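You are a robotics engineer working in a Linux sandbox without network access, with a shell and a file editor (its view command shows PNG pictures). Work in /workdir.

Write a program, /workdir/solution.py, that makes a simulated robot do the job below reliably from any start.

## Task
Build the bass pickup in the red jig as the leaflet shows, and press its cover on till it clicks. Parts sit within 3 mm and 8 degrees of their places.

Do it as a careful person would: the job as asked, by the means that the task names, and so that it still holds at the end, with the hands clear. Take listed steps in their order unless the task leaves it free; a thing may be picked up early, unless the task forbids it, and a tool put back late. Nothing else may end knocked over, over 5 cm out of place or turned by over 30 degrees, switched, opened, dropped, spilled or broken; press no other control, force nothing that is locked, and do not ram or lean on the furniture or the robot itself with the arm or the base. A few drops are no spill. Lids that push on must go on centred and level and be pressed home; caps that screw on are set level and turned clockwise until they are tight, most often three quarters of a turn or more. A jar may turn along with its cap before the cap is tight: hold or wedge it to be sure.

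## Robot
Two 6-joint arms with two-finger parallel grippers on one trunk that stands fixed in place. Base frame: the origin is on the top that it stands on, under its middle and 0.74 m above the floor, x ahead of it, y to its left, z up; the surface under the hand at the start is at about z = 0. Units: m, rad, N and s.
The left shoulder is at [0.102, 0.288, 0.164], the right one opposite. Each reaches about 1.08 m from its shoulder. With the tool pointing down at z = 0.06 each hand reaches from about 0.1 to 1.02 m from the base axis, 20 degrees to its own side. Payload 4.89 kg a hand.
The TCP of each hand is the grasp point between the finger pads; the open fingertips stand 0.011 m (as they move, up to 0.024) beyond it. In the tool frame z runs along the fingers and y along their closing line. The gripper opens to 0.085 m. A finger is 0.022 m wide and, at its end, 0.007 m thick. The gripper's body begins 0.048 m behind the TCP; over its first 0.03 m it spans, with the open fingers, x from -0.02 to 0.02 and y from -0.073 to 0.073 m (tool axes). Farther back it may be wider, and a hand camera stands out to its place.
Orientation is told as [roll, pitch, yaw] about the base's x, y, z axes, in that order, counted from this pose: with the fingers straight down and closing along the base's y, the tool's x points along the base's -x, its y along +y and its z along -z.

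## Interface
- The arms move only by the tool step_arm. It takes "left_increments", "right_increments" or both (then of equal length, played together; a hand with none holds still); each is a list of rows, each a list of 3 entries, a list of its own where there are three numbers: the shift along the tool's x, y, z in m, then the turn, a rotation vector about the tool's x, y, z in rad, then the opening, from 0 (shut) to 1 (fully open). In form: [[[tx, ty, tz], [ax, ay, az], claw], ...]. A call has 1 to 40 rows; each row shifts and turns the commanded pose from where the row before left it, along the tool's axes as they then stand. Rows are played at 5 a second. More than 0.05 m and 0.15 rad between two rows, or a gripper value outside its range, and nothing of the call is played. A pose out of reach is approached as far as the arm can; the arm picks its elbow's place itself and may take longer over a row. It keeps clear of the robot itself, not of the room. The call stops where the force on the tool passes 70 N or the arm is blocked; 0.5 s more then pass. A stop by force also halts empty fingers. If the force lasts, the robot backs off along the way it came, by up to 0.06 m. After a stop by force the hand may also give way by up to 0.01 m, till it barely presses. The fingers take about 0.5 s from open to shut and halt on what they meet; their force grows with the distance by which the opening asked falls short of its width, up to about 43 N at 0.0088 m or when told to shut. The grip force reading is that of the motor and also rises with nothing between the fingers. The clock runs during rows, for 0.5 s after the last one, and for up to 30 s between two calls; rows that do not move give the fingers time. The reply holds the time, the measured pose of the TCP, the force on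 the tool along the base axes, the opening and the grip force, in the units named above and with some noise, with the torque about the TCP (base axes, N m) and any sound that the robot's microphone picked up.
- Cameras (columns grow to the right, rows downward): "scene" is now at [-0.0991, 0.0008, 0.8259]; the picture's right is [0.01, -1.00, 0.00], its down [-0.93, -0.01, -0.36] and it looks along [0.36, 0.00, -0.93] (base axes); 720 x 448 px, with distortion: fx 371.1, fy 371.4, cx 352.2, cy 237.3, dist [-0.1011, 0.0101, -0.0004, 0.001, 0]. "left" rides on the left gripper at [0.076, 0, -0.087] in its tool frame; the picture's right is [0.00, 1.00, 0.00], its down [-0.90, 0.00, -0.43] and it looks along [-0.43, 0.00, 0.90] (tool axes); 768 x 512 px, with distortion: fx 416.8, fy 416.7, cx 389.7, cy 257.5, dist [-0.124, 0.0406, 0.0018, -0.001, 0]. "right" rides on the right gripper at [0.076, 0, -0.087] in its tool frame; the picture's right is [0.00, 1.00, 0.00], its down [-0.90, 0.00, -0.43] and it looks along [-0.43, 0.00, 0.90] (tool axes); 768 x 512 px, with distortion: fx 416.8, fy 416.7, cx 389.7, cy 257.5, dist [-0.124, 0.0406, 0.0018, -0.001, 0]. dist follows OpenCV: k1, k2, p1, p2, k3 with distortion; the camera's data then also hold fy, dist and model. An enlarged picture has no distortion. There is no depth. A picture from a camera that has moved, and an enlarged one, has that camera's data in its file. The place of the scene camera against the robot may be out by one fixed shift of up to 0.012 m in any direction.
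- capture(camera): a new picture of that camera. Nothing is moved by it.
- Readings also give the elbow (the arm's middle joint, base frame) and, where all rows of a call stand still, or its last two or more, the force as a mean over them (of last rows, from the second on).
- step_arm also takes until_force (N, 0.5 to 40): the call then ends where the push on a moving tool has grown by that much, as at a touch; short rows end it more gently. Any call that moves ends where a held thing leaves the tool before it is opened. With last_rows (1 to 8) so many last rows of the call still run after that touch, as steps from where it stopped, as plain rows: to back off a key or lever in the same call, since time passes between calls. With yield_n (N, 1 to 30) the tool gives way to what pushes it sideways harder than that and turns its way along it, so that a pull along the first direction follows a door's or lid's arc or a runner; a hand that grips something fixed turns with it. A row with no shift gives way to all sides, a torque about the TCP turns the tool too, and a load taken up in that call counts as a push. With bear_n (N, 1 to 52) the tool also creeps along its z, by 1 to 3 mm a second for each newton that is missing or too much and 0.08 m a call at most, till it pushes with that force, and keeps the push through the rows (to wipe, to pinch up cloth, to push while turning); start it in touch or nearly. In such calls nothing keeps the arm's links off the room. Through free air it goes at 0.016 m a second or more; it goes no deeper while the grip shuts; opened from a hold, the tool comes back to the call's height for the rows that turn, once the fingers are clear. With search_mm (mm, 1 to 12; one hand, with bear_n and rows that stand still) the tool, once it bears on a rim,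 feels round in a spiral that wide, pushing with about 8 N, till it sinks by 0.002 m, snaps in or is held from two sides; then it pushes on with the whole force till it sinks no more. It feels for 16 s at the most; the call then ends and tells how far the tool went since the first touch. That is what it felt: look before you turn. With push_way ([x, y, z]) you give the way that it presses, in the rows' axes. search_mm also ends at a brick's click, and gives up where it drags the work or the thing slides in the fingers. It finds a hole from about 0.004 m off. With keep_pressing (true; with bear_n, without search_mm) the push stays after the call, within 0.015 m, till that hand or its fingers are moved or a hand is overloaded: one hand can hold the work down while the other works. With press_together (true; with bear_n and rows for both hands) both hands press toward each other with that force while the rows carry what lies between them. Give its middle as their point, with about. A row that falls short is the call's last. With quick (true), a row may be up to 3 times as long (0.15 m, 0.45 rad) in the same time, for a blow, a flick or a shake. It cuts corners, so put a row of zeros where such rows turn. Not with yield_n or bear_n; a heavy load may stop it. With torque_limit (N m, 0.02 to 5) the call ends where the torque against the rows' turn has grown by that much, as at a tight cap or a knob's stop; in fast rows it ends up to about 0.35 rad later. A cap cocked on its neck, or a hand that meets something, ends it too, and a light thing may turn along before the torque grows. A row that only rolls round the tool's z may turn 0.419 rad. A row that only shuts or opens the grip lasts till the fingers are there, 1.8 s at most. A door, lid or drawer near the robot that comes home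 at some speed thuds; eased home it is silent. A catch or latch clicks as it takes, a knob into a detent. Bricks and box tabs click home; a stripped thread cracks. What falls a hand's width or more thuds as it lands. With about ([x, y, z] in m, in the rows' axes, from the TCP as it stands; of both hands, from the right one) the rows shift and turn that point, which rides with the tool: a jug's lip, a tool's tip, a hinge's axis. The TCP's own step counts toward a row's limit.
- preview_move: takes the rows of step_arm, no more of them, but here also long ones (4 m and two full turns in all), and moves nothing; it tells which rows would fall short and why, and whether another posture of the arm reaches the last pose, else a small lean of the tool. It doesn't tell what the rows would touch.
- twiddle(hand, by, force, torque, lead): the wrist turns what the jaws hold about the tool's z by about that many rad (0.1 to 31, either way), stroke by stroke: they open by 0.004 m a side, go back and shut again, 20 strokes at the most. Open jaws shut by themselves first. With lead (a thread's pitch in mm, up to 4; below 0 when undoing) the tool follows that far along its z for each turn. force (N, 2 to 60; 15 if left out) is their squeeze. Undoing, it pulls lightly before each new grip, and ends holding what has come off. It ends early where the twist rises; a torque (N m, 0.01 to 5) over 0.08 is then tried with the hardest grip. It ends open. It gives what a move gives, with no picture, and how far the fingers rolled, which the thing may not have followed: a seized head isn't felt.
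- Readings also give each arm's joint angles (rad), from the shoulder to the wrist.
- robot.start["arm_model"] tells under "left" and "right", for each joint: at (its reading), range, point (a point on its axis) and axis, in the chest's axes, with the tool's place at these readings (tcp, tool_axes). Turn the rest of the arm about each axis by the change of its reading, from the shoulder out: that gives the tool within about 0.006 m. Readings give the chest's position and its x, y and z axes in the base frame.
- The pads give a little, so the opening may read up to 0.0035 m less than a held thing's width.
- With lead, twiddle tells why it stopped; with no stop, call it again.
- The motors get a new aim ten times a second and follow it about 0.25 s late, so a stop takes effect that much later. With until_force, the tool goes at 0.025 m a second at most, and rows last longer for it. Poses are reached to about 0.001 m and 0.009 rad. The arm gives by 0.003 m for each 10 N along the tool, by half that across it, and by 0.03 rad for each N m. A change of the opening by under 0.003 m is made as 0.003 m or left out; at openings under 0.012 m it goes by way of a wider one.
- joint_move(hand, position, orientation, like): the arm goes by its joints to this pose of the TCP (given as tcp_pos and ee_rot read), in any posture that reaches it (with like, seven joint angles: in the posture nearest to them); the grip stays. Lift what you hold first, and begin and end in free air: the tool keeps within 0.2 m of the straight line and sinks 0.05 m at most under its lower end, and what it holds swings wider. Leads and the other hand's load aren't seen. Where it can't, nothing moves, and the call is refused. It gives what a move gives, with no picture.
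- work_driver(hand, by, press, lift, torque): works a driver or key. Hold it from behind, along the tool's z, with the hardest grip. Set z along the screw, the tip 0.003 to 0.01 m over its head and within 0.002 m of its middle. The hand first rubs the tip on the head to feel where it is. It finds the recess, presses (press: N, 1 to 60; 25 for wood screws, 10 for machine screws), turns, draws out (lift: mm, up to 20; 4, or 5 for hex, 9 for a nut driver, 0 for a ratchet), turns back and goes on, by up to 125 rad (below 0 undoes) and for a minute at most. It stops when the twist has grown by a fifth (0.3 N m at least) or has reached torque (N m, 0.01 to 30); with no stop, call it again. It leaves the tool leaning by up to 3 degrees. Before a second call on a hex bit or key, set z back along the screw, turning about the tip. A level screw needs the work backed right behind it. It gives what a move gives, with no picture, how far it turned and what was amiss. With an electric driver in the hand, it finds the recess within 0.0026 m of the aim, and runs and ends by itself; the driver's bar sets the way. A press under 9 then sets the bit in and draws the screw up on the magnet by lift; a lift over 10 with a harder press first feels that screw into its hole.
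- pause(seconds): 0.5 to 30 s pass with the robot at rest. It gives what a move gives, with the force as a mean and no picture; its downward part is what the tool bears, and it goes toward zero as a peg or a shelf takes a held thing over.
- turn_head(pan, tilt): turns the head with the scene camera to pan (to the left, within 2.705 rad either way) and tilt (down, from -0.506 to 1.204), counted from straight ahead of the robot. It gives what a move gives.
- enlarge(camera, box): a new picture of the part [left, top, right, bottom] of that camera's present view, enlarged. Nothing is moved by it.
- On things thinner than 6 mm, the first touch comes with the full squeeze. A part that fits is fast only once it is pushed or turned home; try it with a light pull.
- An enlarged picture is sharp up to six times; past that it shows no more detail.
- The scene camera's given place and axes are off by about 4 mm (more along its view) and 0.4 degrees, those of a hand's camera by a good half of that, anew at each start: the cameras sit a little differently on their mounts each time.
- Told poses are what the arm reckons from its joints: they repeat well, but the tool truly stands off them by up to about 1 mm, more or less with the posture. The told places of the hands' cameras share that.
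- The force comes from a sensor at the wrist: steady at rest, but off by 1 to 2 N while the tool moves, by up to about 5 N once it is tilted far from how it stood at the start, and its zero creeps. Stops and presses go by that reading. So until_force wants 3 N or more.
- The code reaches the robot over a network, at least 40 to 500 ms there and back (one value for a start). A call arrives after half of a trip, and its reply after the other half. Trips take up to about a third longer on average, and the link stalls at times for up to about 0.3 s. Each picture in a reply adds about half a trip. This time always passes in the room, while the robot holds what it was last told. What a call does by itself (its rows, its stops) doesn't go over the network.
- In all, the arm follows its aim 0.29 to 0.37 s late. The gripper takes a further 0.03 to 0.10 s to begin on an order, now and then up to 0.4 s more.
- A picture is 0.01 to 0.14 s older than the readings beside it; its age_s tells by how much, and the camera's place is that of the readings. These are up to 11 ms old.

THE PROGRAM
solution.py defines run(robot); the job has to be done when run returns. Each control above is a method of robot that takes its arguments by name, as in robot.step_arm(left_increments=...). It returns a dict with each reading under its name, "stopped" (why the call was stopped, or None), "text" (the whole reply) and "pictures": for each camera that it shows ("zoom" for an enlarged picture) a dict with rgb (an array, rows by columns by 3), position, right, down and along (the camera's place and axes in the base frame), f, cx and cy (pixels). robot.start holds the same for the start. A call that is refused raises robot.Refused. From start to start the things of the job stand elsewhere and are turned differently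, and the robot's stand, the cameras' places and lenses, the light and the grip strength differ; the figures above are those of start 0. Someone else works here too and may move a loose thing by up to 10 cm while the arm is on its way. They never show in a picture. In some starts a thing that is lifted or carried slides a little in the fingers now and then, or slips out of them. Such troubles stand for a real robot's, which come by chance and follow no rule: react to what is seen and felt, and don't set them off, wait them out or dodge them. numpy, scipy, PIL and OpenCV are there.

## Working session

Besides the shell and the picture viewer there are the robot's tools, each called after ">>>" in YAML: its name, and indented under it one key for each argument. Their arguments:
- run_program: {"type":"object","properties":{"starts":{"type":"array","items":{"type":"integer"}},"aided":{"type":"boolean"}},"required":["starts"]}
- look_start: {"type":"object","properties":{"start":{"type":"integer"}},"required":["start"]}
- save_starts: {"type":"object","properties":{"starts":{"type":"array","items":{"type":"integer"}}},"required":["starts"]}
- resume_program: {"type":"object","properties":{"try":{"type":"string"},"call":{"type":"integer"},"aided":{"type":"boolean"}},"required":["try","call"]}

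Start 0 reads:
time_s: 0.0
left_tcp_pos: [0.4929, 0.4158, 0.2937]
left_ee_rot: [0.0, 0.002, -0.002]
left_wrist_force: [0.3, -0.1, 0.7]
left_moment: [0.01, 0.05, 0.0]
left_finger_gap: 0.0852
left_grasp_force: 0.1
left_joint angles: [-0.305, -0.183, 0.0, 1.873, 1.688, 1.571, -0.305]
left_elbow: [-0.0119, 0.39, 0.582]
right_tcp_pos: [0.55, -0.1117, 0.2799]
right_ee_rot: [0.002, 0.0, -0.002]
right_wrist_force: [0.0, -0.1, 0.0]
right_moment: [0.01, -0.01, 0.0]
right_finger_gap: 0.0852
right_grasp_force: 0.0
right_joint angles: [0.328, 0.178, 0.0, 1.546, 1.726, 1.569, 0.33]
right_elbow: [0.1289, -0.3891, 0.5821]
chest position: [0.0001, -0.0002, 0.164]
chest axes: [[1.0, -0.0004, 0.0], [0.0004, 1.0, 0.0], [0.0, 0.0, 1.0]]
head pan, tilt: [0.012, 1.197]
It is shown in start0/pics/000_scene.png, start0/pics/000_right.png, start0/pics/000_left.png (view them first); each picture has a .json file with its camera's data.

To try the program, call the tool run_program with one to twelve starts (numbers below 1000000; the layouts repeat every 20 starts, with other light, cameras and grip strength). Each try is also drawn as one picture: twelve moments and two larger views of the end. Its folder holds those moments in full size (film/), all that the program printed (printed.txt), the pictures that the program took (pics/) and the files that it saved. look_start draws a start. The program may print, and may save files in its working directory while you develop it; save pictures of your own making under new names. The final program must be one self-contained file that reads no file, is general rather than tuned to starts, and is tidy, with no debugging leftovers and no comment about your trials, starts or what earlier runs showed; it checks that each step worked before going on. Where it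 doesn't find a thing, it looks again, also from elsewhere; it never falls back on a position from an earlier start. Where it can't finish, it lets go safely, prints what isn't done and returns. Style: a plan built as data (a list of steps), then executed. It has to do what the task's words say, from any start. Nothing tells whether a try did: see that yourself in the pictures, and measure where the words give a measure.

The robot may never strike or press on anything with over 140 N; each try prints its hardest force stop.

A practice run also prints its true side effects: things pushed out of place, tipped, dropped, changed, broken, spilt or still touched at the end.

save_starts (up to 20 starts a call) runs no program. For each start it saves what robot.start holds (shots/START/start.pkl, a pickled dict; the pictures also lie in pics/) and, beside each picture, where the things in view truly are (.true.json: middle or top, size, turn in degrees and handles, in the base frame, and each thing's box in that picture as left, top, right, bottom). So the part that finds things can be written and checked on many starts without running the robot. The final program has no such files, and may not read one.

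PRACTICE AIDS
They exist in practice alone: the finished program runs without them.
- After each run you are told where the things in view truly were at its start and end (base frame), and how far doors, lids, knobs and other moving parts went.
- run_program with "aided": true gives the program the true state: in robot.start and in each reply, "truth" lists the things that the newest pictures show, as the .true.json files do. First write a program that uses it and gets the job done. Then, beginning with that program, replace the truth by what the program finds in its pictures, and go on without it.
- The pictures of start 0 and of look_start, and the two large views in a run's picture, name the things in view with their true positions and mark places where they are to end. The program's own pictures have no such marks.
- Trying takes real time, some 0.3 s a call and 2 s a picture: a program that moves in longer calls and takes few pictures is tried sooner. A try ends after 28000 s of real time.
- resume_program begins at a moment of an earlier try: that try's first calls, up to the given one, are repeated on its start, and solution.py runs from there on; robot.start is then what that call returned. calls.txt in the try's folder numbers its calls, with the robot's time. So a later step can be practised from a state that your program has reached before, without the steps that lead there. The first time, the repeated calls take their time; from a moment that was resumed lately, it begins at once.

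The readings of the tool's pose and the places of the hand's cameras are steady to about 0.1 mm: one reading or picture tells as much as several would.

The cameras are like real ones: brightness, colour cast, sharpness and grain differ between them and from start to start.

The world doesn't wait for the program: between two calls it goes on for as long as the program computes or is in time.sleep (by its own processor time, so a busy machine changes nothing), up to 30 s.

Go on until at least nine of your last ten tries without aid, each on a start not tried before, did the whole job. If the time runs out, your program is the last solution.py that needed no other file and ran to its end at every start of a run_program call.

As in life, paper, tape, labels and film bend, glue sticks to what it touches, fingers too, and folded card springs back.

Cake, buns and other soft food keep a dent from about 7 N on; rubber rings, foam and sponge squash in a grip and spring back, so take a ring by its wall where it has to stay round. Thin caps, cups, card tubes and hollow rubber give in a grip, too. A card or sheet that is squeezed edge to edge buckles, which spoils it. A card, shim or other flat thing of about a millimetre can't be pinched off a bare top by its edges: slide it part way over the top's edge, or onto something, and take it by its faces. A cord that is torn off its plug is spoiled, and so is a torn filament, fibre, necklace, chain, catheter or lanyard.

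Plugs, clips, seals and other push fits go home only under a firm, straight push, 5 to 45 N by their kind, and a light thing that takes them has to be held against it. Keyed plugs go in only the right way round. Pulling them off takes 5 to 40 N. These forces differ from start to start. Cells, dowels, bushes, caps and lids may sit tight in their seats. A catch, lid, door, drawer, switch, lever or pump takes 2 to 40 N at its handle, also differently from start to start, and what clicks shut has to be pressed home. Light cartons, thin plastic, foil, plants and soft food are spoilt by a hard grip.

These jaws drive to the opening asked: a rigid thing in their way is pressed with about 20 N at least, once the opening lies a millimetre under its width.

```bash
cd /workdir; ls -laR . | head -50; cat start0/pics/*.json; nproc; free -g; python3 -V
```

```text
.:
total 16
drwxr-xr-x  4 agent agent 4096 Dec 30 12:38 .
drwxr-xr-x 22 root  root  4096 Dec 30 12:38 ..
drwxr-xr-x  2 agent agent 4096 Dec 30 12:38 pics
drwxr-xr-x  3 agent agent 4096 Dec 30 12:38 start0

./pics:
total 8
drwxr-xr-x 2 agent agent 4096 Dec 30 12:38 .
drwxr-xr-x 4 agent agent 4096 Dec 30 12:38 ..

./start0:
total 12
drwxr-xr-x 3 agent agent 4096 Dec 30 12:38 .
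drwxr-xr-x 4 agent agent 4096 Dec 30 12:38 ..
drwxr-xr-x 2 agent agent 4096 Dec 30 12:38 pics

./start0/pics:
total 1384
drwxr-xr-x 2 agent agent   4096 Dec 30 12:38 .
drwxr-xr-x 3 agent agent   4096 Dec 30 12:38 ..
-rw-r--r-- 1 agent agent    269 Jan  1  1970 000_left.json
-rw-r--r-- 1 agent agent 495174 Jan  1  1970 000_left.png
-rw-r--r-- 1 agent agent    273 Jan  1  1970 000_right.json
-rw-r--r-- 1 agent agent 461154 Jan  1  1970 000_right.png
-rw-r--r-- 1 agent agent    276 Jan  1  1970 000_scene.json
-rw-r--r-- 1 agent agent 435120 Jan  1  1970 000_scene.png
{"position": [0.4175, 0.4155, 0.3808], "right": [0.0, 1.0, -0.001], "down": [0.9032, 0.0004, 0.4293], "along": [0.4293, -0.0009, -0.9032], "f": 416.8, "cx": 389.7, "cy": 257.5, "fy": 416.7, "dist": [-0.124, 0.0406, 0.0018, -0.001, 0], "model": "radial", "age_s": 0.116}{"position": [0.4749, -0.1126, 0.3669], "right": [0.0009, 1.0, 0.0008], "down": [0.9026, -0.0012, 0.4305], "along": [0.4305, 0.0003, -0.9026], "f": 416.8, "cx": 389.7, "cy": 257.5, "fy": 416.7, "dist": [-0.124, 0.0406, 0.0018, -0.001, 0], "model": "radial", "age_s": 0.109}{"position": [-0.0991, 0.0008, 0.8259], "right": [0.0118, -0.9999, 0.0], "down": [-0.9312, -0.011, -0.3645], "along": [0.3644, 0.0043, -0.9312], "f": 371.1, "cx": 352.2, "cy": 237.3, "fy": 371.4, "dist": [-0.1011, 0.0101, -0.0004, 0.001, 0], "model": "radial", "age_s": 0.103}2
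               total        used        free      shared  buff/cache   available
Mem:               3           0           3           0           0           3
Swap:              0           0           0
Python 3.13.15
```

View /workdir/start0/pics/000_scene.png

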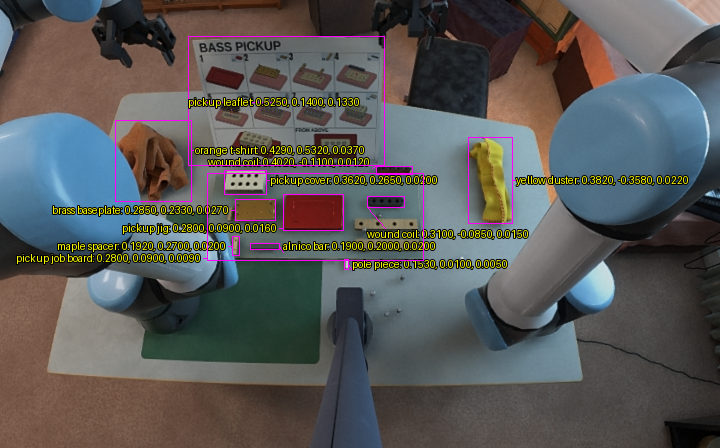

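View /workdir/start0/pics/000_right.png

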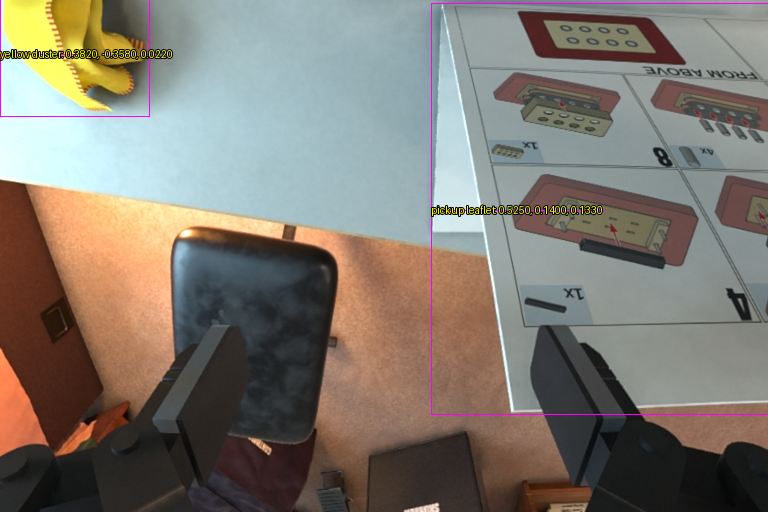

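View /workdir/start0/pics/000_left.png

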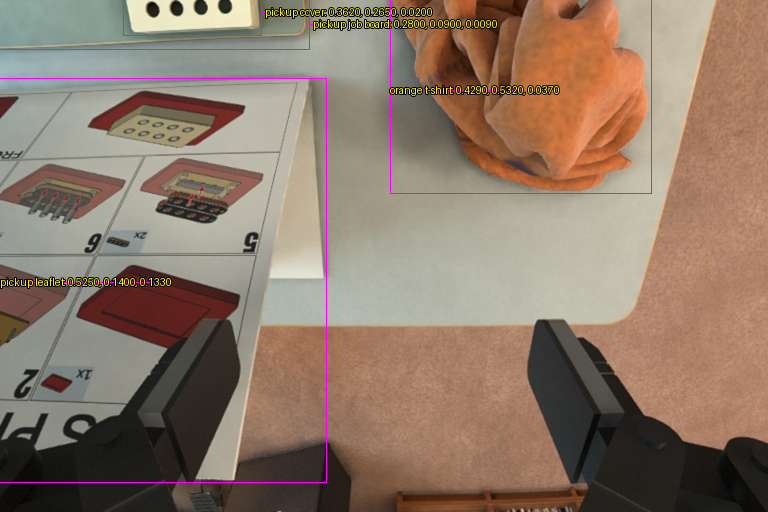

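>>> save_starts:
  starts: [0,1,2,3,4,5,6,7,8,9,10,11,12,13,14,15,16,17,18,19]

```text
shots/0: start.pkl, pics/000_scene.true.json, pics/000_right.true.json, pics/000_left.true.json
shots/1: start.pkl, pics/000_scene.true.json, pics/000_right.true.json, pics/000_left.true.json
shots/2: start.pkl, pics/000_scene.true.json, pics/000_right.true.json, pics/000_left.true.json
shots/3: start.pkl, pics/000_scene.true.json, pics/000_right.true.json, pics/000_left.true.json
shots/4: start.pkl, pics/000_scene.true.json, pics/000_right.true.json, pics/000_left.true.json
shots/5: start.pkl, pics/000_scene.true.json, pics/000_right.true.json, pics/000_left.true.json
shots/6: start.pkl, pics/000_scene.true.json, pics/000_right.true.json, pics/000_left.true.json
shots/7: start.pkl, pics/000_scene.true.json, pics/000_right.true.json, pics/000_left.true.json
shots/8: start.pkl, pics/000_scene.true.json, pics/000_right.true.json, pics/000_left.true.json
shots/9: start.pkl, pics/000_scene.true.json, pics/000_right.true.json, pics/000_left.true.json
shots/10: start.pkl, pics/000_scene.true.json, pics/000_right.true.json, pics/000_left.true.json
shots/11: start.pkl, pics/000_scene.true.json, pics/000_right.true.json, pics/000_left.true.json
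shots/12: start.pkl, pics/000_scene.true.json, pics/000_right.true.json, pics/000_left.true.json
shots/13: start.pkl, pics/000_scene.true.json, pics/000_right.true.json, pics/000_left.true.json
shots/14: start.pkl, pics/000_scene.true.json, pics/000_right.true.json, pics/000_left.true.json
shots/15: start.pkl, pics/000_scene.true.json, pics/000_right.true.json, pics/000_left.true.json
shots/16: start.pkl, pics/000_scene.true.json, pics/000_right.true.json, pics/000_left.true.json
shots/17: start.pkl, pics/000_scene.true.json, pics/000_right.true.json, pics/000_left.true.json
shots/18: start.pkl, pics/000_scene.true.json, pics/000_right.true.json, pics/000_left.true.json
shots/19: start.pkl, pics/000_scene.true.json, pics/000_right.true.json, pics/000_left.true.json
```

>>> look_start:
  start: 1

```text
time_s: 0.0
left_tcp_pos: [0.5309, 0.1819, 0.3023]
left_ee_rot: [0.0, 0.0, 0.0]
left_wrist_force: [0.1, -0.2, 0.3]
left_moment: [0.02, 0.02, 0.0]
left_finger_gap: 0.0852
left_grasp_force: 0.1
left_joint angles: [0.211, 0.049, 0.0, 1.635, 1.684, 1.571, 0.211]
left_elbow: [0.079, 0.409, 0.5889]
right_tcp_pos: [0.6039, -0.3835, 0.2716]
right_ee_rot: [-0.002, 0.002, 0.0]
right_wrist_force: [0.4, 0.0, -0.1]
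right_moment: [-0.02, 0.06, 0.0]
right_finger_gap: 0.0852
right_grasp_force: 0.0
right_joint angles: [-0.18, 0.103, 0.0, 1.655, 1.758, 1.573, -0.18]
right_elbow: [0.1042, -0.421, 0.587]
chest position: [-0.0001, 0.0, 0.1639]
chest axes: [[1.0, -0.0004, 0.0], [0.0004, 1.0, 0.0], [0.0, 0.0, 1.0]]
head pan, tilt: [0.124, 1.166]
pictures: runs/002_start1/pics/000_scene.png, runs/002_start1/pics/000_right.png, runs/002_start1/pics/000_left.png
```

```bash
cd /workdir; ls -R shots/0; cat shots/0/pics/000_scene.true.json; echo; python3 -c "
import pickle
d=pickle.load(open('shots/0/start.pkl','rb'))
for k,v in d.items():
    if k=='pictures':
        for c,p in v.items():
            print(c,{a:(b if a!='rgb' else b.shape) for a,b in p.items()})
    else: print(k,repr(v))
"; pip list 2>/dev/null
```

```text
shots/0:
pics
start.pkl

shots/0/pics:
000_left.json
000_left.png
000_left.true.json
000_right.json
000_right.png
000_right.true.json
000_scene.json
000_scene.png
000_scene.true.json
{"time_s": 0.0, "things": [{"name": "brass baseplate", "centre": [0.285, 0.233, 0.027], "size": [0.096, 0.054, 0.02], "yaw": -87.0, "tilt": 0, "foot_top_z": [0.017, 0.038], "box": [235, 199, 275, 220]}, {"name": "maple spacer", "centre": [0.192, 0.27, 0.02], "size": [0.01, 0.046, 0.006], "yaw": -90.0, "tilt": 0, "foot_top_z": [0.017, 0.023], "box": [232, 236, 239, 255]}, {"name": "alnico bar", "centre": [0.19, 0.2, 0.02], "size": [0.068, 0.013, 0.006], "yaw": -90.0, "tilt": 0, "foot_top_z": [0.017, 0.023], "box": [250, 243, 279, 249]}, {"name": "wound coil", "centre": [0.402, -0.11, 0.012], "size": [0.09, 0.023, 0.012], "yaw": 89.0, "tilt": 34, "foot_top_z": [0.0, 0.023], "box": [376, 166, 412, 174]}, {"name": "wound coil", "centre": [0.31, -0.085, 0.015], "size": [0.09, 0.023, 0.012], "yaw":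 -90.0, "tilt": 0, "foot_top_z": [0.009, 0.021], "box": [367, 196, 404, 207]}, {"name": "pole piece", "centre": [0.153, 0.01, 0.005], "size": [0.01, 0.01, 0.022], "yaw": 89.0, "tilt": 90, "foot_top_z": [-0.001, 0.01], "box": [344, 259, 348, 269]}, {"name": "pickup cover", "centre": [0.362, 0.265, 0.02], "size": [0.096, 0.054, 0.022], "yaw": -90.0, "tilt": 0, "foot_top_z": [0.009, 0.031], "box": [224, 170, 266, 194]}, {"name": "orange t-shirt", "centre": [0.429, 0.532, 0.037], "corners": [[0.368, 0.418, 0.002], [0.524, 0.557, 0.007], [0.498, 0.641, 0.011], [0.316, 0.514, 0.009]], "top_z": 0.132, "own_corners": [[0.438, 0.616, 0.002], [0.455, 0.524, 0.002], [0.328, 0.515, 0.001], [0.503, 0.59, 0.001]], "lies_open": 0.17, "neck": [0.366, 0.437, 0.002], "box": [115, 120, 191, 201]}, {"name": "pickup leaflet", "centre": [0.525, 0.14, 0.133], "size": [0.42, 0.193, 0.265], "yaw": -90.0, "tilt": 0, "foot_top_z": [0.0, 0.265], "box": [188, 36, 384, 165]}, {"name": "yellow duster", "centre": [0.382, -0.358, 0.022], "corners": [[0.26, -0.391, 0.022], [0.496, -0.377, 0.004], [0.504, -0.339, 0.021], [0.268, -0.325, 0.0]], "top_z": 0.062, "own_corners": [[0.504, -0.339, 0.021], [0.442, -0.365, 0.0], [0.274, -0.343, 0.002], [0.249, -0.364, 0.025]], "lies_open": 0.2, "box": [468, 137, 512, 223]}, {"name": "pickup jig", "centre": [0.28, 0.09, 0.016], "size": [0.14, 0.09, 0.014], "yaw": -90.0, "tilt": 0, "foot_top_z": [0.009, 0.023], "box": [283, 194, 343, 230]}, {"name": "pickup job board", "centre": [0.28, 0.09, 0.009], "size": [0.52, 0.23, 0.018], "yaw": -90.0, "tilt": 0, "foot_top_z": [0.0, 0.018], "box": [207, 173, 423, 260]}]}
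stopped None
text 'time_s: 0.0\nleft_tcp_pos: [0.4929, 0.4158, 0.2937]\nleft_ee_rot: [0.0, 0.002, -0.002]\nleft_wrist_force: [0.3, -0.1, 0.7]\nleft_moment: [0.01, 0.05, 0.0]\nleft_finger_gap: 0.0852\nleft_grasp_force: 0.1\nleft_joint angles: [-0.305, -0.183, 0.0, 1.873, 1.688, 1.571, -0.305]\nleft_elbow: [-0.0119, 0.39, 0.582]\nright_tcp_pos: [0.55, -0.1117, 0.2799]\nright_ee_rot: [0.002, 0.0, -0.002]\nright_wrist_force: [0.0, -0.1, 0.0]\nright_moment: [0.01, -0.01, 0.0]\nright_finger_gap: 0.0852\nright_grasp_force: 0.0\nright_joint angles: [0.328, 0.178, 0.0, 1.546, 1.726, 1.569, 0.33]\nright_elbow: [0.1289, -0.3891, 0.5821]\nchest position: [0.0001, -0.0002, 0.164]\nchest axes: [[1.0, -0.0004, 0.0], [0.0004, 1.0, 0.0], [0.0, 0.0, 1.0]]\nhead pan, tilt: [0.012, 1.197]'
time_s 0.0
left_tcp_pos [0.4929, 0.4158, 0.2937]
left_ee_rot [0.0, 0.002, -0.002]
left_wrist_force [0.3, -0.1, 0.7]
left_moment [0.01, 0.05, 0.0]
left_finger_gap 0.0852
left_grasp_force 0.1
left_joint angles [-0.305, -0.183, 0.0, 1.873, 1.688, 1.571, -0.305]
left_elbow [-0.0119, 0.39, 0.582]
right_tcp_pos [0.55, -0.1117, 0.2799]
right_ee_rot [0.002, 0.0, -0.002]
right_wrist_force [0.0, -0.1, 0.0]
right_moment [0.01, -0.01, 0.0]
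right_finger_gap 0.0852
right_grasp_force 0.0
right_joint angles [0.328, 0.178, 0.0, 1.546, 1.726, 1.569, 0.33]
right_elbow [0.1289, -0.3891, 0.5821]
chest position [0.0001, -0.0002, 0.164]
chest axes [[1.0, -0.0004, 0.0], [0.0004, 1.0, 0.0], [0.0, 0.0, 1.0]]
head pan, tilt [0.012, 1.197]
scene {'position': array([-9.910e-02,  8.000e-04,  8.259e-01]), 'right': array([ 0.0118, -0.9999,  0.    ]), 'down': array([-0.9312, -0.011 , -0.3645]), 'along': array([ 0.3644,  0.0043, -0.9312]), 'f': 371.1, 'cx': 352.2, 'cy': 237.3, 'fy': 371.4, 'dist': array([-0.1011,  0.0101, -0.0004,  0.001 ,  0.    ]), 'model': 'radial', 'age_s': 0.103, 'rgb': (448, 720, 3)}
right {'position': array([ 0.4749, -0.1126,  0.3669]), 'right': array([9.e-04, 1.e+00, 8.e-04]), 'down': array([ 0.9026, -0.0012,  0.4305]), 'along': array([ 4.305e-01,  3.000e-04, -9.026e-01]), 'f': 416.8, 'cx': 389.7, 'cy': 257.5, 'fy': 416.7, 'dist': array([-0.124 ,  0.0406,  0.0018, -0.001 ,  0.    ]), 'model': 'radial', 'age_s': 0.109, 'rgb': (512, 768, 3)}
left {'position': array([0.4175, 0.4155, 0.3808]), 'right': array([ 0.   ,  1.   , -0.001]), 'down': array([9.032e-01, 4.000e-04, 4.293e-01]), 'along': array([ 4.293e-01, -9.000e-04, -9.032e-01]), 'f': 416.8, 'cx': 389.7, 'cy': 257.5, 'fy': 416.7, 'dist': array([-0.124 ,  0.0406,  0.0018, -0.001 ,  0.    ]), 'model': 'radial', 'age_s': 0.116, 'rgb': (512, 768, 3)}
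arm_model {'left': {'at': [-0.30561, -0.18378, 0.00017, 1.87221, 1.68756, 1.5708, -0.30631], 'range': [[-2.96706, 2.96706], [-1.65806, 1.95477], [0.0, 0.0], [0.03491, 2.86234], [-1.15192, 4.76475], [-2.96706, 2.96706], [-3.05433, 3.05433]], 'point': [[0.06, 0.42, 0.0], [0.1015, 0.2884, 0.0], [0.1015, 0.2884, 0.0], [-0.0119, 0.39, 0.4179], [0.3593, 0.5071, 0.3719], [0.3975, 0.386, 0.3719], [0.4928, 0.416, 0.2718]], 'axis': [[0.0, 0.0, -1.0], [-0.3009, 0.9537, 0.0], [0.0, 0.0, 0.0], [-0.3009, 0.9537, 0.0], [0.3009, -0.9537, 0.0], [0.9537, 0.3009, -0.0009], [0.0009, 0.0003, 1.0]], 'slides': [False, False, False, False, False, False, False], 'tcp': [0.4927, 0.416, 0.1297], 'tool_axes': [[-1.0, 0.0007, 0.0009], [0.0007, 1.0, -0.0003], [-0.0009, -0.0003, -1.0]]}, 'right': {'at': [0.32777, 0.1789, 0.0, 1.54654, 1.72631, 1.56975, 0.32934], 'range': [[-2.96706, 2.96706], [-1.65806, 1.95477], [0.0, 0.0], [0.03491, 2.86234], [-1.15192, 4.76475], [-2.96706, 2.96706], [-3.05433, 3.05433]], 'point': [[0.06, -0.42, 0.0], [0.0156, -0.2893, 0.0], [0.0156, -0.2893, 0.0], [0.1293, -0.389, 0.4183], [0.496, -0.2643, 0.3579], [0.4552, -0.1441, 0.3579], [0.5499, -0.1118, 0.2579]], 'axis': [[0.0, 0.0, 1.0], [-0.3219, 0.9468, 0.0], [0.0, 0.0, 0.0], [-0.3219, 0.9468, 0.0], [0.3219, -0.9468, 0.0], [-0.9468, -0.3219, -0.0008], [0.0004, 0.0013, -1.0]], 'slides': [False, False, False, False, False, False, False], 'tcp': [0.5499, -0.1116, 0.1159], 'tool_axes': [[-1.0, 0.0016, -0.0004], [0.0016, 1.0, 0.0013], [0.0004, 0.0013, -1.0]]}}
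```

View /workdir/runs/002_start1/pics/000_scene.png

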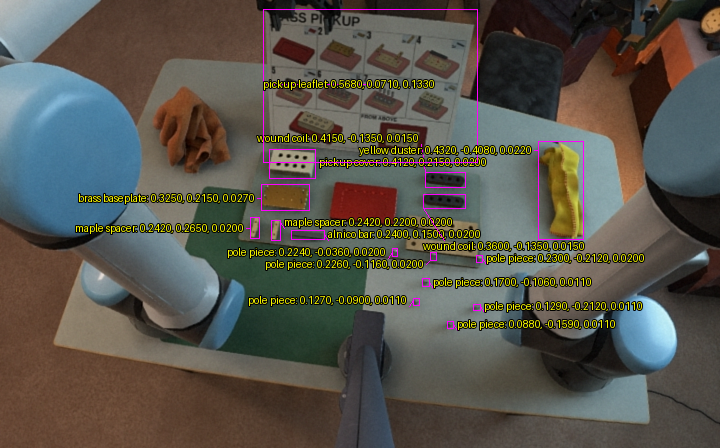

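```bash
cd /workdir; python3 -c "
import json
for s in range(20):
    print('--- start',s)
    seen={}
    for c in ['scene','left','right']:
        d=json.load(open(f'shots/{s}/pics/000_{c}.true.json'))
        for t in d['things']:
            if 'size' in t: seen[(t['name'],tuple(t['centre']))]=t
            else: seen[(t['name'],tuple(t['centre']))]=t
    for k,t in sorted(seen.items()):
        print('  ',t['name'],t['centre'],t.get('yaw'),t.get('tilt'),t.get('foot_top_z'))
"
cat > solution.py <<'E'
import numpy as np
from PIL import Image
def run(robot):
    for i,b in enumerate([[180,30,400,170],[190,50,290,130],[290,50,390,130],[190,100,290,175],[290,100,390,175],[200,160,320,265],[320,155,440,265],[320,240,440,330]]):
        r=robot.enlarge(camera='scene',box=b)
        print(r['text'])
        p=r['pictures']['zoom']
        print({k:(v if k!='rgb' else v.shape) for k,v in p.items()})
E
```

```text
--- start 0
   alnico bar [0.19, 0.2, 0.02] -90.0 0 [0.017, 0.023]
   brass baseplate [0.285, 0.233, 0.027] -87.0 0 [0.017, 0.038]
   maple spacer [0.192, 0.27, 0.02] -90.0 0 [0.017, 0.023]
   orange t-shirt [0.429, 0.532, 0.037] None None None
   pickup cover [0.362, 0.265, 0.02] -90.0 0 [0.009, 0.031]
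   pickup jig [0.28, 0.09, 0.016] -90.0 0 [0.009, 0.023]
   pickup job board [0.28, 0.09, 0.009] -90.0 0 [0.0, 0.018]
   pickup leaflet [0.525, 0.14, 0.133] -90.0 0 [0.0, 0.265]
   pole piece [0.153, 0.01, 0.005] 89.0 90 [-0.001, 0.01]
   wound coil [0.31, -0.085, 0.015] -90.0 0 [0.009, 0.021]
   wound coil [0.402, -0.11, 0.012] 89.0 34 [0.0, 0.023]
   yellow duster [0.382, -0.358, 0.022] None None None
--- start 1
   alnico bar [0.24, 0.15, 0.02] -90.0 0 [0.017, 0.023]
   brass baseplate [0.325, 0.215, 0.027] -90.0 0 [0.017, 0.038]
   maple spacer [0.242, 0.22, 0.02] -90.0 0 [0.017, 0.023]
   maple spacer [0.242, 0.265, 0.02] -90.0 0 [0.017, 0.023]
   pickup cover [0.412, 0.215, 0.02] -90.0 0 [0.009, 0.031]
   pickup leaflet [0.568, 0.071, 0.133] -90.0 0 [0.0, 0.265]
   pole piece [0.088, -0.159, 0.011] 131.0 0 [0.0, 0.022]
   pole piece [0.127, -0.09, 0.011] -104.0 0 [0.0, 0.022]
   pole piece [0.129, -0.212, 0.011] -69.0 0 [0.0, 0.022]
   pole piece [0.17, -0.106, 0.011] -175.0 0 [0.0, 0.022]
   pole piece [0.224, -0.036, 0.02] 24.0 0 [0.009, 0.031]
   pole piece [0.226, -0.116, 0.02] 126.0 0 [0.009, 0.031]
   pole piece [0.23, -0.212, 0.02] -74.0 0 [0.009, 0.031]
   wound coil [0.36, -0.135, 0.015] -90.0 0 [0.009, 0.021]
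   wound coil [0.415, -0.135, 0.015] -90.0 0 [0.009, 0.021]
   yellow duster [0.432, -0.408, 0.022] None None None
--- start 2
   alnico bar [0.24, 0.15, 0.02] -90.0 0 [0.017, 0.023]
   brass baseplate [0.325, 0.215, 0.027] -90.0 0 [0.017, 0.038]
   maple spacer [0.242, 0.22, 0.02] -90.0 0 [0.017, 0.023]
   maple spacer [0.242, 0.265, 0.02] -90.0 0 [0.017, 0.023]
   orange t-shirt [0.479, 0.482, 0.037] None None None
   pickup cover [0.412, 0.215, 0.02] -90.0 0 [0.009, 0.031]
   pickup jig [0.33, 0.04, 0.016] -90.0 0 [0.009, 0.023]
   pickup job board [0.33, 0.04, 0.009] -90.0 0 [0.0, 0.018]
   pickup leaflet [0.575, 0.09, 0.133] -90.0 0 [0.0, 0.265]
   wound coil [0.372, -0.173, 0.015] 74.0 0 [0.009, 0.021]
   wound coil [0.435, -0.093, 0.015] 71.0 0 [0.009, 0.021]
   yellow duster [0.432, -0.408, 0.022] None None None
--- start 3
   alnico bar [0.19, 0.05, 0.02] -90.0 0 [0.017, 0.023]
   brass baseplate [0.275, 0.115, 0.027] -90.0 0 [0.017, 0.038]
   maple spacer [0.192, 0.12, 0.02] -90.0 0 [0.017, 0.023]
   maple spacer [0.192, 0.165, 0.02] -90.0 0 [0.017, 0.023]
   pickup cover [0.362, 0.115, 0.02] -90.0 0 [0.009, 0.031]
   pickup jig [0.28, -0.06, 0.016] -90.0 0 [0.009, 0.023]
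   pickup job board [0.28, -0.06, 0.009] -90.0 0 [0.0, 0.018]
   pickup leaflet [0.528, -0.006, 0.133] -92.0 0 [0.0, 0.265]
   pole piece [0.117, -0.247, 0.011] -109.0 0 [0.0, 0.022]
   pole piece [0.13, -0.086, 0.011] -21.0 0 [0.0, 0.022]
   pole piece [0.137, -0.241, 0.005] 104.0 90 [-0.001, 0.01]
   pole piece [0.17, -0.098, 0.02] 75.0 0 [0.009, 0.031]
   wound coil [0.31, -0.235, 0.015] -90.0 0 [0.009, 0.021]
   wound coil [0.365, -0.235, 0.015] -90.0 0 [0.009, 0.021]
   yellow duster [0.382, -0.508, 0.022] None None None
--- start 4
   alnico bar [0.24, 0.15, 0.02] -90.0 0 [0.017, 0.023]
   brass baseplate [0.325, 0.215, 0.027] -90.0 0 [0.017, 0.038]
   maple spacer [0.242, 0.22, 0.02] -90.0 0 [0.017, 0.023]
   maple spacer [0.242, 0.265, 0.02] -90.0 0 [0.017, 0.023]
   orange t-shirt [0.479, 0.482, 0.037] None None None
   pickup cover [0.412, 0.215, 0.02] -90.0 0 [0.009, 0.031]
   pickup jig [0.33, 0.04, 0.016] -90.0 0 [0.009, 0.023]
   pickup job board [0.33, 0.04, 0.009] -90.0 0 [0.0, 0.018]
   pickup leaflet [0.593, 0.171, 0.133] -91.0 0 [0.0, 0.265]
   pole piece [0.19, -0.321, 0.011] 35.0 0 [0.0, 0.022]
   pole piece [0.271, -0.232, 0.005] 180.0 90 [-0.001, 0.01]
   wound coil [0.36, -0.135, 0.015] -90.0 0 [0.009, 0.021]
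   wound coil [0.458, -0.18, 0.011] -103.0 17 [-0.001, 0.023]
   yellow duster [0.432, -0.408, 0.022] None None None
--- start 5
   alnico bar [0.24, 0.15, 0.02] -90.0 0 [0.017, 0.023]
   brass baseplate [0.325, 0.215, 0.027] -90.0 0 [0.017, 0.038]
   maple spacer [0.242, 0.22, 0.02] -90.0 0 [0.017, 0.023]
   maple spacer [0.242, 0.265, 0.02] -90.0 0 [0.017, 0.023]
   orange t-shirt [0.479, 0.482, 0.037] None None None
   pickup cover [0.412, 0.215, 0.02] -90.0 0 [0.009, 0.031]
   pickup jig [0.33, 0.04, 0.016] -90.0 0 [0.009, 0.023]
   pickup job board [0.33, 0.04, 0.009] -90.0 0 [0.0, 0.018]
   pickup leaflet [0.562, 0.089, 0.133] -90.0 0 [0.0, 0.265]
   pole piece [0.14, -0.14, 0.011] -105.0 0 [0.0, 0.022]
   pole piece [0.221, 0.013, 0.02] 91.0 0 [0.009, 0.031]
   pole piece [0.246, -0.029, 0.02] 60.0 0 [0.009, 0.031]
   pole piece [0.252, 0.002, 0.02] -15.0 0 [0.009, 0.031]
   wound coil [0.339, -0.123, 0.015] 84.0 0 [0.009, 0.021]
   wound coil [0.501, -0.18, 0.006] 137.0 0 [0.0, 0.012]
   yellow duster [0.432, -0.408, 0.022] None None None
--- start 6
   alnico bar [0.24, 0.15, 0.02] -90.0 0 [0.017, 0.023]
   brass baseplate [0.327, 0.192, 0.027] -113.0 0 [0.017, 0.038]
   maple spacer [0.242, 0.22, 0.02] -90.0 0 [0.017, 0.023]
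   maple spacer [0.242, 0.265, 0.02] -90.0 0 [0.017, 0.023]
   pickup cover [0.412, 0.215, 0.02] -90.0 0 [0.009, 0.031]
   pickup jig [0.33, 0.04, 0.016] -90.0 0 [0.009, 0.023]
   pickup leaflet [0.583, 0.121, 0.133] -92.0 0 [0.0, 0.265]
   pole piece [0.145, -0.003, 0.011] -137.0 0 [0.0, 0.022]
   pole piece [0.174, 0.006, 0.011] 167.0 0 [0.0, 0.022]
   pole piece [0.219, -0.132, 0.02] 130.0 0 [0.009, 0.031]
   pole piece [0.27, -0.277, 0.011] 143.0 0 [0.0, 0.022]
   pole piece [0.273, -0.08, 0.02] -73.0 0 [0.009, 0.031]
   pole piece [0.319, -0.058, 0.02] 161.0 0 [0.009, 0.031]
   wound coil [0.348, -0.178, 0.015] -69.0 0 [0.009, 0.021]
   wound coil [0.415, -0.135, 0.015] -90.0 0 [0.009, 0.021]
   yellow duster [0.432, -0.408, 0.022] None None None
--- start 7
   alnico bar [0.14, 0.2, 0.02] -90.0 0 [0.017, 0.023]
   brass baseplate [0.225, 0.265, 0.027] -90.0 0 [0.017, 0.038]
   orange t-shirt [0.379, 0.532, 0.037] None None None
   pickup cover [0.312, 0.249, 0.02] -114.0 0 [0.009, 0.031]
   pickup leaflet [0.479, 0.176, 0.133] -92.0 0 [0.0, 0.265]
   pole piece [0.116, -0.181, 0.005] 180.0 90 [-0.002, 0.011]
   pole piece [0.128, -0.198, 0.011] 74.0 0 [0.0, 0.022]
   pole piece [0.152, -0.182, 0.005] -180.0 90 [-0.001, 0.01]
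   pole piece [0.183, -0.196, 0.011] 157.0 0 [0.0, 0.022]
   wound coil [0.258, -0.129, 0.015] 89.0 0 [0.009, 0.021]
   wound coil [0.353, -0.118, 0.014] 1.0 10 [0.0, 0.028]
   yellow duster [0.332, -0.358, 0.022] None None None
--- start 8
   alnico bar [0.24, 0.1, 0.02] -90.0 0 [0.017, 0.023]
   brass baseplate [0.325, 0.165, 0.027] -90.0 0 [0.017, 0.038]
   maple spacer [0.242, 0.17, 0.02] -90.0 0 [0.017, 0.023]
   pickup cover [0.425, 0.093, 0.02] -85.0 0 [0.009, 0.031]
   pickup jig [0.33, -0.01, 0.016] -90.0 0 [0.009, 0.023]
   pickup job board [0.33, -0.01, 0.009] -90.0 0 [0.0, 0.018]
   pickup leaflet [0.575, 0.04, 0.133] -90.0 0 [0.0, 0.265]
   wound coil [0.34, -0.222, 0.015] 102.0 0 [0.009, 0.021]
   wound coil [0.463, -0.218, 0.012] -25.0 9 [-0.001, 0.025]
   yellow duster [0.432, -0.458, 0.022] None None None
--- start 9
   alnico bar [0.24, 0.15, 0.02] -90.0 0 [0.017, 0.023]
   brass baseplate [0.325, 0.215, 0.027] -90.0 0 [0.017, 0.038]
   maple spacer [0.242, 0.22, 0.02] -90.0 0 [0.017, 0.023]
   maple spacer [0.242, 0.265, 0.02] -90.0 0 [0.017, 0.023]
   orange t-shirt [0.479, 0.482, 0.037] None None None
   pickup cover [0.412, 0.215, 0.02] -90.0 0 [0.009, 0.031]
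   pickup jig [0.33, 0.04, 0.016] -90.0 0 [0.009, 0.023]
   pickup job board [0.33, 0.04, 0.009] -90.0 0 [0.0, 0.018]
   pickup leaflet [0.583, 0.071, 0.133] -96.0 0 [0.0, 0.265]
   pole piece [0.433, -0.257, 0.011] -15.0 0 [0.0, 0.022]
   wound coil [0.354, -0.171, 0.015] 92.0 0 [0.009, 0.021]
   wound coil [0.418, -0.029, 0.015] 84.0 0 [0.009, 0.021]
   yellow duster [0.432, -0.408, 0.022] None None None
--- start 10
   alnico bar [0.24, 0.15, 0.02] -90.0 0 [0.017, 0.023]
   brass baseplate [0.322, 0.16, 0.024] 175.0 11 [0.009, 0.039]
   maple spacer [0.242, 0.22, 0.02] -90.0 0 [0.017, 0.023]
   maple spacer [0.242, 0.265, 0.02] -90.0 0 [0.017, 0.023]
   orange t-shirt [0.479, 0.483, 0.037] None None None
   pickup cover [0.412, 0.215, 0.02] -90.0 0 [0.009, 0.031]
   pickup jig [0.33, 0.04, 0.016] -90.0 0 [0.009, 0.023]
   pickup job board [0.33, 0.04, 0.009] -90.0 0 [0.0, 0.018]
   pickup leaflet [0.58, 0.141, 0.133] -93.0 0 [0.0, 0.265]
   wound coil [0.332, -0.134, 0.015] -86.0 0 [0.009, 0.021]
   wound coil [0.415, -0.135, 0.015] -90.0 0 [0.009, 0.021]
   yellow duster [0.432, -0.408, 0.022] None None None
--- start 11
   alnico bar [0.19, 0.15, 0.02] -90.0 0 [0.017, 0.023]
   brass baseplate [0.275, 0.215, 0.027] -90.0 0 [0.017, 0.038]
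   maple spacer [0.192, 0.22, 0.02] -90.0 0 [0.017, 0.023]
   maple spacer [0.192, 0.265, 0.02] -90.0 0 [0.017, 0.023]
   pickup cover [0.365, 0.233, 0.02] -66.0 0 [0.009, 0.031]
   pickup leaflet [0.535, 0.126, 0.133] -93.0 0 [0.0, 0.265]
   pole piece [0.045, -0.094, 0.011] -114.0 0 [0.0, 0.022]
   pole piece [0.054, -0.147, 0.011] 101.0 0 [0.0, 0.022]
   pole piece [0.069, -0.194, 0.011] 97.0 0 [0.0, 0.022]
   pole piece [0.101, -0.038, 0.011] 8.0 0 [0.0, 0.022]
   pole piece [0.107, -0.096, 0.011] 44.0 0 [0.0, 0.022]
   pole piece [0.142, -0.04, 0.011] -11.0 0 [0.0, 0.022]
   pole piece [0.16, -0.208, 0.011] -1.0 0 [0.0, 0.022]
   pole piece [0.203, -0.33, 0.011] 169.0 0 [0.0, 0.022]
   wound coil [0.306, -0.176, 0.015] -100.0 0 [0.009, 0.021]
   wound coil [0.362, -0.088, 0.015] -7.0 0 [0.009, 0.021]
--- start 12
   alnico bar [0.24, 0.15, 0.02] -90.0 0 [0.017, 0.023]
   brass baseplate [0.325, 0.215, 0.027] -90.0 0 [0.017, 0.038]
   maple spacer [0.242, 0.22, 0.02] -90.0 0 [0.017, 0.023]
   maple spacer [0.242, 0.265, 0.02] -90.0 0 [0.017, 0.023]
   orange t-shirt [0.479, 0.482, 0.037] None None None
   pickup cover [0.414, 0.2, 0.02] 93.0 0 [0.009, 0.031]
   pickup jig [0.33, 0.04, 0.016] -90.0 0 [0.009, 0.023]
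   pickup job board [0.33, 0.04, 0.009] -90.0 0 [0.0, 0.018]
   pickup leaflet [0.576, 0.098, 0.133] -90.0 0 [0.0, 0.265]
   wound coil [0.384, -0.108, 0.015] -176.0 0 [0.009, 0.021]
   wound coil [0.436, -0.168, 0.015] -156.0 0 [0.009, 0.021]
   yellow duster [0.432, -0.408, 0.022] None None None
--- start 13
   alnico bar [0.14, 0.15, 0.02] -90.0 0 [0.017, 0.023]
   brass baseplate [0.225, 0.215, 0.027] -90.0 0 [0.017, 0.038]
   maple spacer [0.142, 0.22, 0.02] -90.0 0 [0.017, 0.023]
   maple spacer [0.142, 0.265, 0.02] -90.0 0 [0.017, 0.023]
   orange t-shirt [0.379, 0.483, 0.037] None None None
   pickup cover [0.312, 0.215, 0.02] -90.0 0 [0.009, 0.031]
   pickup leaflet [0.475, 0.09, 0.133] -90.0 0 [0.0, 0.265]
   pole piece [0.086, -0.048, 0.011] 21.0 0 [0.0, 0.022]
   pole piece [0.094, -0.236, 0.011] 167.0 0 [0.0, 0.022]
   pole piece [0.128, -0.035, 0.02] -84.0 0 [0.009, 0.031]
   pole piece [0.147, -0.244, 0.011] 152.0 0 [0.0, 0.022]
   pole piece [0.164, -0.008, 0.02] 28.0 0 [0.009, 0.031]
   pole piece [0.179, -0.243, 0.011] 46.0 0 [0.0, 0.022]
   wound coil [0.26, -0.135, 0.015] -90.0 0 [0.009, 0.021]
   wound coil [0.352, 0.058, 0.012] 85.0 27 [-0.001, 0.025]
   yellow duster [0.332, -0.408, 0.022] None None None
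--- start 14
   alnico bar [0.24, 0.15, 0.02] -90.0 0 [0.017, 0.023]
   brass baseplate [0.325, 0.215, 0.027] -90.0 0 [0.017, 0.038]
   maple spacer [0.242, 0.22, 0.02] -90.0 0 [0.017, 0.023]
   maple spacer [0.242, 0.265, 0.02] -90.0 0 [0.017, 0.023]
   orange t-shirt [0.479, 0.482, 0.037] None None None
   pickup cover [0.412, 0.215, 0.02] -90.0 0 [0.009, 0.031]
   pickup leaflet [0.578, 0.112, 0.133] -90.0 0 [0.0, 0.265]
   pole piece [0.182, -0.105, 0.011] 113.0 0 [0.0, 0.022]
   pole piece [0.205, -0.229, 0.011] -88.0 0 [0.0, 0.022]
   pole piece [0.219, -0.182, 0.02] 180.0 0 [0.009, 0.031]
   wound coil [0.37, -0.093, 0.015] -116.0 0 [0.009, 0.021]
   wound coil [0.428, 0.036, 0.015] -119.0 0 [0.009, 0.021]
   yellow duster [0.432, -0.408, 0.022] None None None
--- start 15
   alnico bar [0.24, 0.05, 0.02] -90.0 0 [0.017, 0.023]
   brass baseplate [0.424, -0.002, 0.019] 100.0 0 [0.009, 0.03]
   maple spacer [0.242, 0.12, 0.02] -90.0 0 [0.017, 0.023]
   maple spacer [0.242, 0.165, 0.02] -90.0 0 [0.017, 0.023]
   pickup cover [0.379, 0.118, 0.02] -93.0 0 [0.009, 0.031]
   pickup jig [0.33, -0.06, 0.016] -90.0 0 [0.009, 0.023]
   pickup leaflet [0.575, -0.01, 0.133] -90.0 0 [0.0, 0.265]
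   pole piece [0.128, -0.195, 0.011] -87.0 0 [0.0, 0.022]
   pole piece [0.138, -0.12, 0.011] -94.0 0 [0.0, 0.022]
   pole piece [0.168, -0.096, 0.011] -174.0 0 [0.0, 0.022]
   pole piece [0.234, -0.142, 0.02] -175.0 0 [0.009, 0.031]
   pole piece [0.275, -0.364, 0.011] -151.0 0 [0.0, 0.022]
   pole piece [0.276, -0.284, 0.02] -146.0 0 [0.009, 0.031]
   wound coil [0.36, -0.235, 0.015] -90.0 0 [0.009, 0.021]
   wound coil [0.412, -0.208, 0.015] -98.0 0 [0.009, 0.021]
   yellow duster [0.432, -0.508, 0.022] None None None
--- start 16
   alnico bar [0.24, 0.15, 0.02] -90.0 0 [0.017, 0.023]
   brass baseplate [0.325, 0.215, 0.027] -90.0 0 [0.017, 0.038]
   maple spacer [0.242, 0.22, 0.02] -90.0 0 [0.017, 0.023]
   maple spacer [0.242, 0.265, 0.02] -90.0 0 [0.017, 0.023]
   orange t-shirt [0.479, 0.482, 0.037] None None None
   pickup cover [0.412, 0.215, 0.02] -90.0 0 [0.009, 0.031]
   pickup jig [0.33, 0.04, 0.016] -90.0 0 [0.009, 0.023]
   pickup job board [0.33, 0.04, 0.009] -90.0 0 [0.0, 0.018]
   pickup leaflet [0.572, 0.127, 0.133] -87.0 0 [0.0, 0.265]
   pole piece [0.202, -0.216, 0.005] -88.0 90 [-0.002, 0.011]
   wound coil [0.333, -0.164, 0.015] -95.0 0 [0.009, 0.021]
   wound coil [0.415, -0.135, 0.015] -90.0 0 [0.009, 0.021]
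   yellow duster [0.432, -0.408, 0.022] None None None
--- start 17
   alnico bar [0.24, 0.15, 0.02] -90.0 0 [0.017, 0.023]
   brass baseplate [0.325, 0.215, 0.027] -90.0 0 [0.017, 0.038]
   maple spacer [0.242, 0.22, 0.02] -90.0 0 [0.017, 0.023]
   maple spacer [0.242, 0.265, 0.02] -90.0 0 [0.017, 0.023]
   orange t-shirt [0.479, 0.483, 0.037] None None None
   pickup cover [0.412, 0.215, 0.02] -90.0 0 [0.009, 0.031]
   pickup jig [0.33, 0.04, 0.016] -90.0 0 [0.009, 0.023]
   pickup leaflet [0.573, 0.111, 0.133] -88.0 0 [0.0, 0.265]
   pole piece [0.072, -0.172, 0.011] -64.0 0 [0.0, 0.022]
   pole piece [0.138, -0.187, 0.011] -99.0 0 [0.0, 0.022]
   pole piece [0.185, -0.208, 0.011] -156.0 0 [0.0, 0.022]
   pole piece [0.275, -0.249, 0.011] -179.0 0 [0.0, 0.022]
   pole piece [0.287, -0.055, 0.02] 11.0 0 [0.009, 0.031]
   wound coil [0.353, -0.174, 0.015] -137.0 0 [0.009, 0.021]
   wound coil [0.417, -0.063, 0.015] 80.0 0 [0.009, 0.021]
   yellow duster [0.432, -0.408, 0.022] None None None
--- start 18
   alnico bar [0.24, 0.1, 0.02] -90.0 0 [0.017, 0.023]
   brass baseplate [0.325, 0.165, 0.027] -90.0 0 [0.017, 0.038]
   maple spacer [0.242, 0.17, 0.02] -90.0 0 [0.017, 0.023]
   maple spacer [0.242, 0.215, 0.02] -90.0 0 [0.017, 0.023]
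   pickup cover [0.408, 0.178, 0.02] -94.0 0 [0.009, 0.031]
   pickup jig [0.33, -0.01, 0.016] -90.0 0 [0.009, 0.023]
   pickup job board [0.33, -0.01, 0.009] -90.0 0 [0.0, 0.018]
   pickup leaflet [0.573, 0.031, 0.133] -91.0 0 [0.0, 0.265]
   wound coil [0.389, -0.224, 0.015] -112.0 0 [0.009, 0.021]
   wound coil [0.424, -0.097, 0.015] 116.0 0 [0.009, 0.021]
   yellow duster [0.432, -0.458, 0.022] None None None
--- start 19
   alnico bar [0.19, 0.1, 0.02] -90.0 0 [0.017, 0.023]
   brass baseplate [0.275, 0.165, 0.027] -90.0 0 [0.017, 0.038]
   maple spacer [0.192, 0.17, 0.02] -90.0 0 [0.017, 0.023]
   maple spacer [0.192, 0.215, 0.02] -90.0 0 [0.017, 0.023]
   pickup cover [0.362, 0.165, 0.02] -90.0 0 [0.009, 0.031]
   pickup jig [0.28, -0.01, 0.016] -90.0 0 [0.009, 0.023]
   pickup leaflet [0.543, 0.074, 0.133] -94.0 0 [0.0, 0.265]
   wound coil [0.309, -0.148, 0.015] -108.0 0 [0.009, 0.021]
   wound coil [0.422, -0.203, 0.012] -5.0 7 [0.0, 0.023]
   yellow duster [0.382, -0.458, 0.022] None None None
```

>>> run_program:
  starts: [0]

```text
start 0: the program ran to its end; ended at 1 s after 8 calls; force stops 0; side effects: none; picture: runs/003_start0/film.png
truly, at the start (base frame, m): brass baseplate middle [0.285, 0.233, 0.027], turned -87.0 degrees; maple spacer middle [0.192, 0.27, 0.02], turned -90.0 degrees; alnico bar middle [0.19, 0.2, 0.02], turned -90.0 degrees; wound coil middle [0.402, -0.11, 0.012], turned 89.0 degrees; wound coil middle [0.31, -0.085, 0.015], turned -90.0 degrees; pole piece middle [0.153, 0.01, 0.005], turned 89.0 degrees; pickup cover middle [0.362, 0.265, 0.02], turned -90.0 degrees; orange t-shirt middle [0.429, 0.532, 0.037], its own corners (two of the hem, then the upper outer ends) [[0.438, 0.616, 0.002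], [0.455, 0.524, 0.002], [0.328, 0.515, 0.001], [0.503, 0.59, 0.001]], the middle of its top edge [0.366, 0.437, 0.002], 17% lying open; pickup leaflet middle [0.525, 0.14, 0.133], turned -90.0 degrees; yellow duster middle [0.382, -0.358, 0.022], its own corners [[0.504, -0.339, 0.021], [0.442, -0.365, 0.0], [0.274, -0.343, 0.002], [0.249, -0.364, 0.025]], 20% lying open; pickup jig middle [0.28, 0.09, 0.016], turned -90.0 degrees; pickup job board middle [0.28, 0.09, 0.009], turned -90.0 degrees
truly, at the end (base frame, m): brass baseplate middle [0.285, 0.233, 0.027], turned -87.0 degrees; maple spacer middle [0.192, 0.27, 0.02], turned -90.0 degrees; alnico bar middle [0.19, 0.2, 0.02], turned -90.0 degrees; wound coil middle [0.402, -0.11, 0.012], turned 89.0 degrees; wound coil middle [0.31, -0.085, 0.015], turned -90.0 degrees; pole piece middle [0.083, -0.05, 0.011], turned -96.0 degrees; pole piece middle [0.045, -0.109, 0.011], turned 96.0 degrees; pole piece middle [0.12, -0.12, 0.011], turned -19.0 degrees; pole piece middle [0.153, 0.01, 0.005], turned 89.0 degrees; pole piece middle [0.037, -0.081, 0.011], turned -132.0 degrees; pickup cover middle [0.362, 0.265, 0.02], turned -90.0 degrees; orange t-shirt middle [0.429, 0.532, 0.037], its own corners (two of the hem, then the upper outer ends) [[0.438, 0.616, 0.002], [0.455, 0.524, 0.002], [0.328, 0.515, 0.001], [0.503, 0.59, 0.001]], the middle of its top edge [0.366, 0.437, 0.002], 17% lying open; pickup leaflet middle [0.525, 0.14, 0.133], turned -90.0 degrees; yellow duster middle [0.382, -0.358, 0.022], its own corners [[0.504, -0.339, 0.021], [0.442, -0.365, 0.0], [0.274, -0.343, 0.002], [0.249, -0.364, 0.025]], 20% lying open; pickup jig middle [0.28, 0.09, 0.016], turned -90.0 degrees; pickup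 job board middle [0.28, 0.09, 0.009], turned -90.0 degrees
, cx and cy of its own
{'position': array([-9.910e-02,  8.000e-04,  8.259e-01]), 'right': array([ 0.0122, -0.9999,  0.    ]), 'down': array([-0.9311, -0.0113, -0.3645]), 'along': array([ 0.3644,  0.0044, -0.9312]), 'f': 1098.9, 'cx': 557.6, 'cy': 649.8, 'age_s': 0.106, 'rgb': (450, 720, 3)}
5.11 times; it has an f, cx and cy of its own
{'position': array([-9.910e-02,  8.000e-04,  8.259e-01]), 'right': array([ 0.0122, -0.9999,  0.    ]), 'down': array([-0.9312, -0.0114, -0.3645]), 'along': array([ 0.3644,  0.0045, -0.9312]), 'f': 1896.5, 'cx': 956.3, 'cy': 1003.8, 'age_s': 0.106, 'rgb': (450, 720, 3)}
5.32 times; it has an f, cx and cy of its own
{'position': array([-9.910e-02,  8.000e-04,  8.259e-01]), 'right': array([ 0.0122, -0.9999,  0.    ]), 'down': array([-0.9312, -0.0114, -0.3645]), 'along': array([ 0.3644,  0.0045, -0.9312]), 'f': 1972.8, 'cx': 427.6, 'cy': 1024.5, 'age_s': 0.083, 'rgb': (450, 720, 3)}
5.66 times; it has an f, cx and cy of its own
{'position': array([-9.910e-02,  8.000e-04,  8.259e-01]), 'right': array([ 0.0122, -0.9999,  0.    ]), 'down': array([-0.9312, -0.0114, -0.3645]), 'along': array([ 0.3644,  0.0045, -0.9312]), 'f': 2102.1, 'cx': 1013.6, 'cy': 804.6, 'age_s': 0.103, 'rgb': (450, 720, 3)}
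5.83 times; it has an f, cx and cy of its own
{'position': array([-9.910e-02,  8.000e-04,  8.259e-01]), 'right': array([ 0.0122, -0.9999,  0.    ]), 'down': array([-0.9312, -0.0114, -0.3645]), 'along': array([ 0.3644,  0.0044, -0.9312]), 'f': 2165.0, 'cx': 432.9, 'cy': 814.0, 'age_s': 0.113, 'rgb': (450, 720, 3)}
4.20 times; it has an f, cx and cy of its own
{'position': array([-9.900e-02,  8.000e-04,  8.259e-01]), 'right': array([ 0.0122, -0.9999,  0.    ]), 'down': array([-0.9312, -0.0114, -0.3645]), 'along': array([ 0.3644,  0.0044, -0.9312]), 'f': 1558.0, 'cx': 754.6, 'cy': 331.3, 'age_s': 0.112, 'rgb': (450, 720, 3)}
4.06 times; it has an f, cx and cy of its own
{'position': array([-9.910e-02,  8.000e-04,  8.259e-01]), 'right': array([ 0.0122, -0.9999,  0.    ]), 'down': array([-0.9312, -0.0114, -0.3645]), 'along': array([ 0.3644,  0.0045, -0.9312]), 'f': 1505.9, 'cx': 245.7, 'cy': 336.9, 'age_s': 0.089, 'rgb': (450, 720, 3)}
4.94 times; it has an f, cx and cy of its own
{'position': array([-9.910e-02,  8.000e-04,  8.259e-01]), 'right': array([ 0.0122, -0.9999,  0.    ]), 'down': array([-0.9312, -0.0114, -0.3645]), 'along': array([ 0.3644,  0.0044, -0.9312]), 'f': 1833.9, 'cx': 220.8, 'cy': -13.4, 'age_s': 0.089, 'rgb': (450, 720, 3)}
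```

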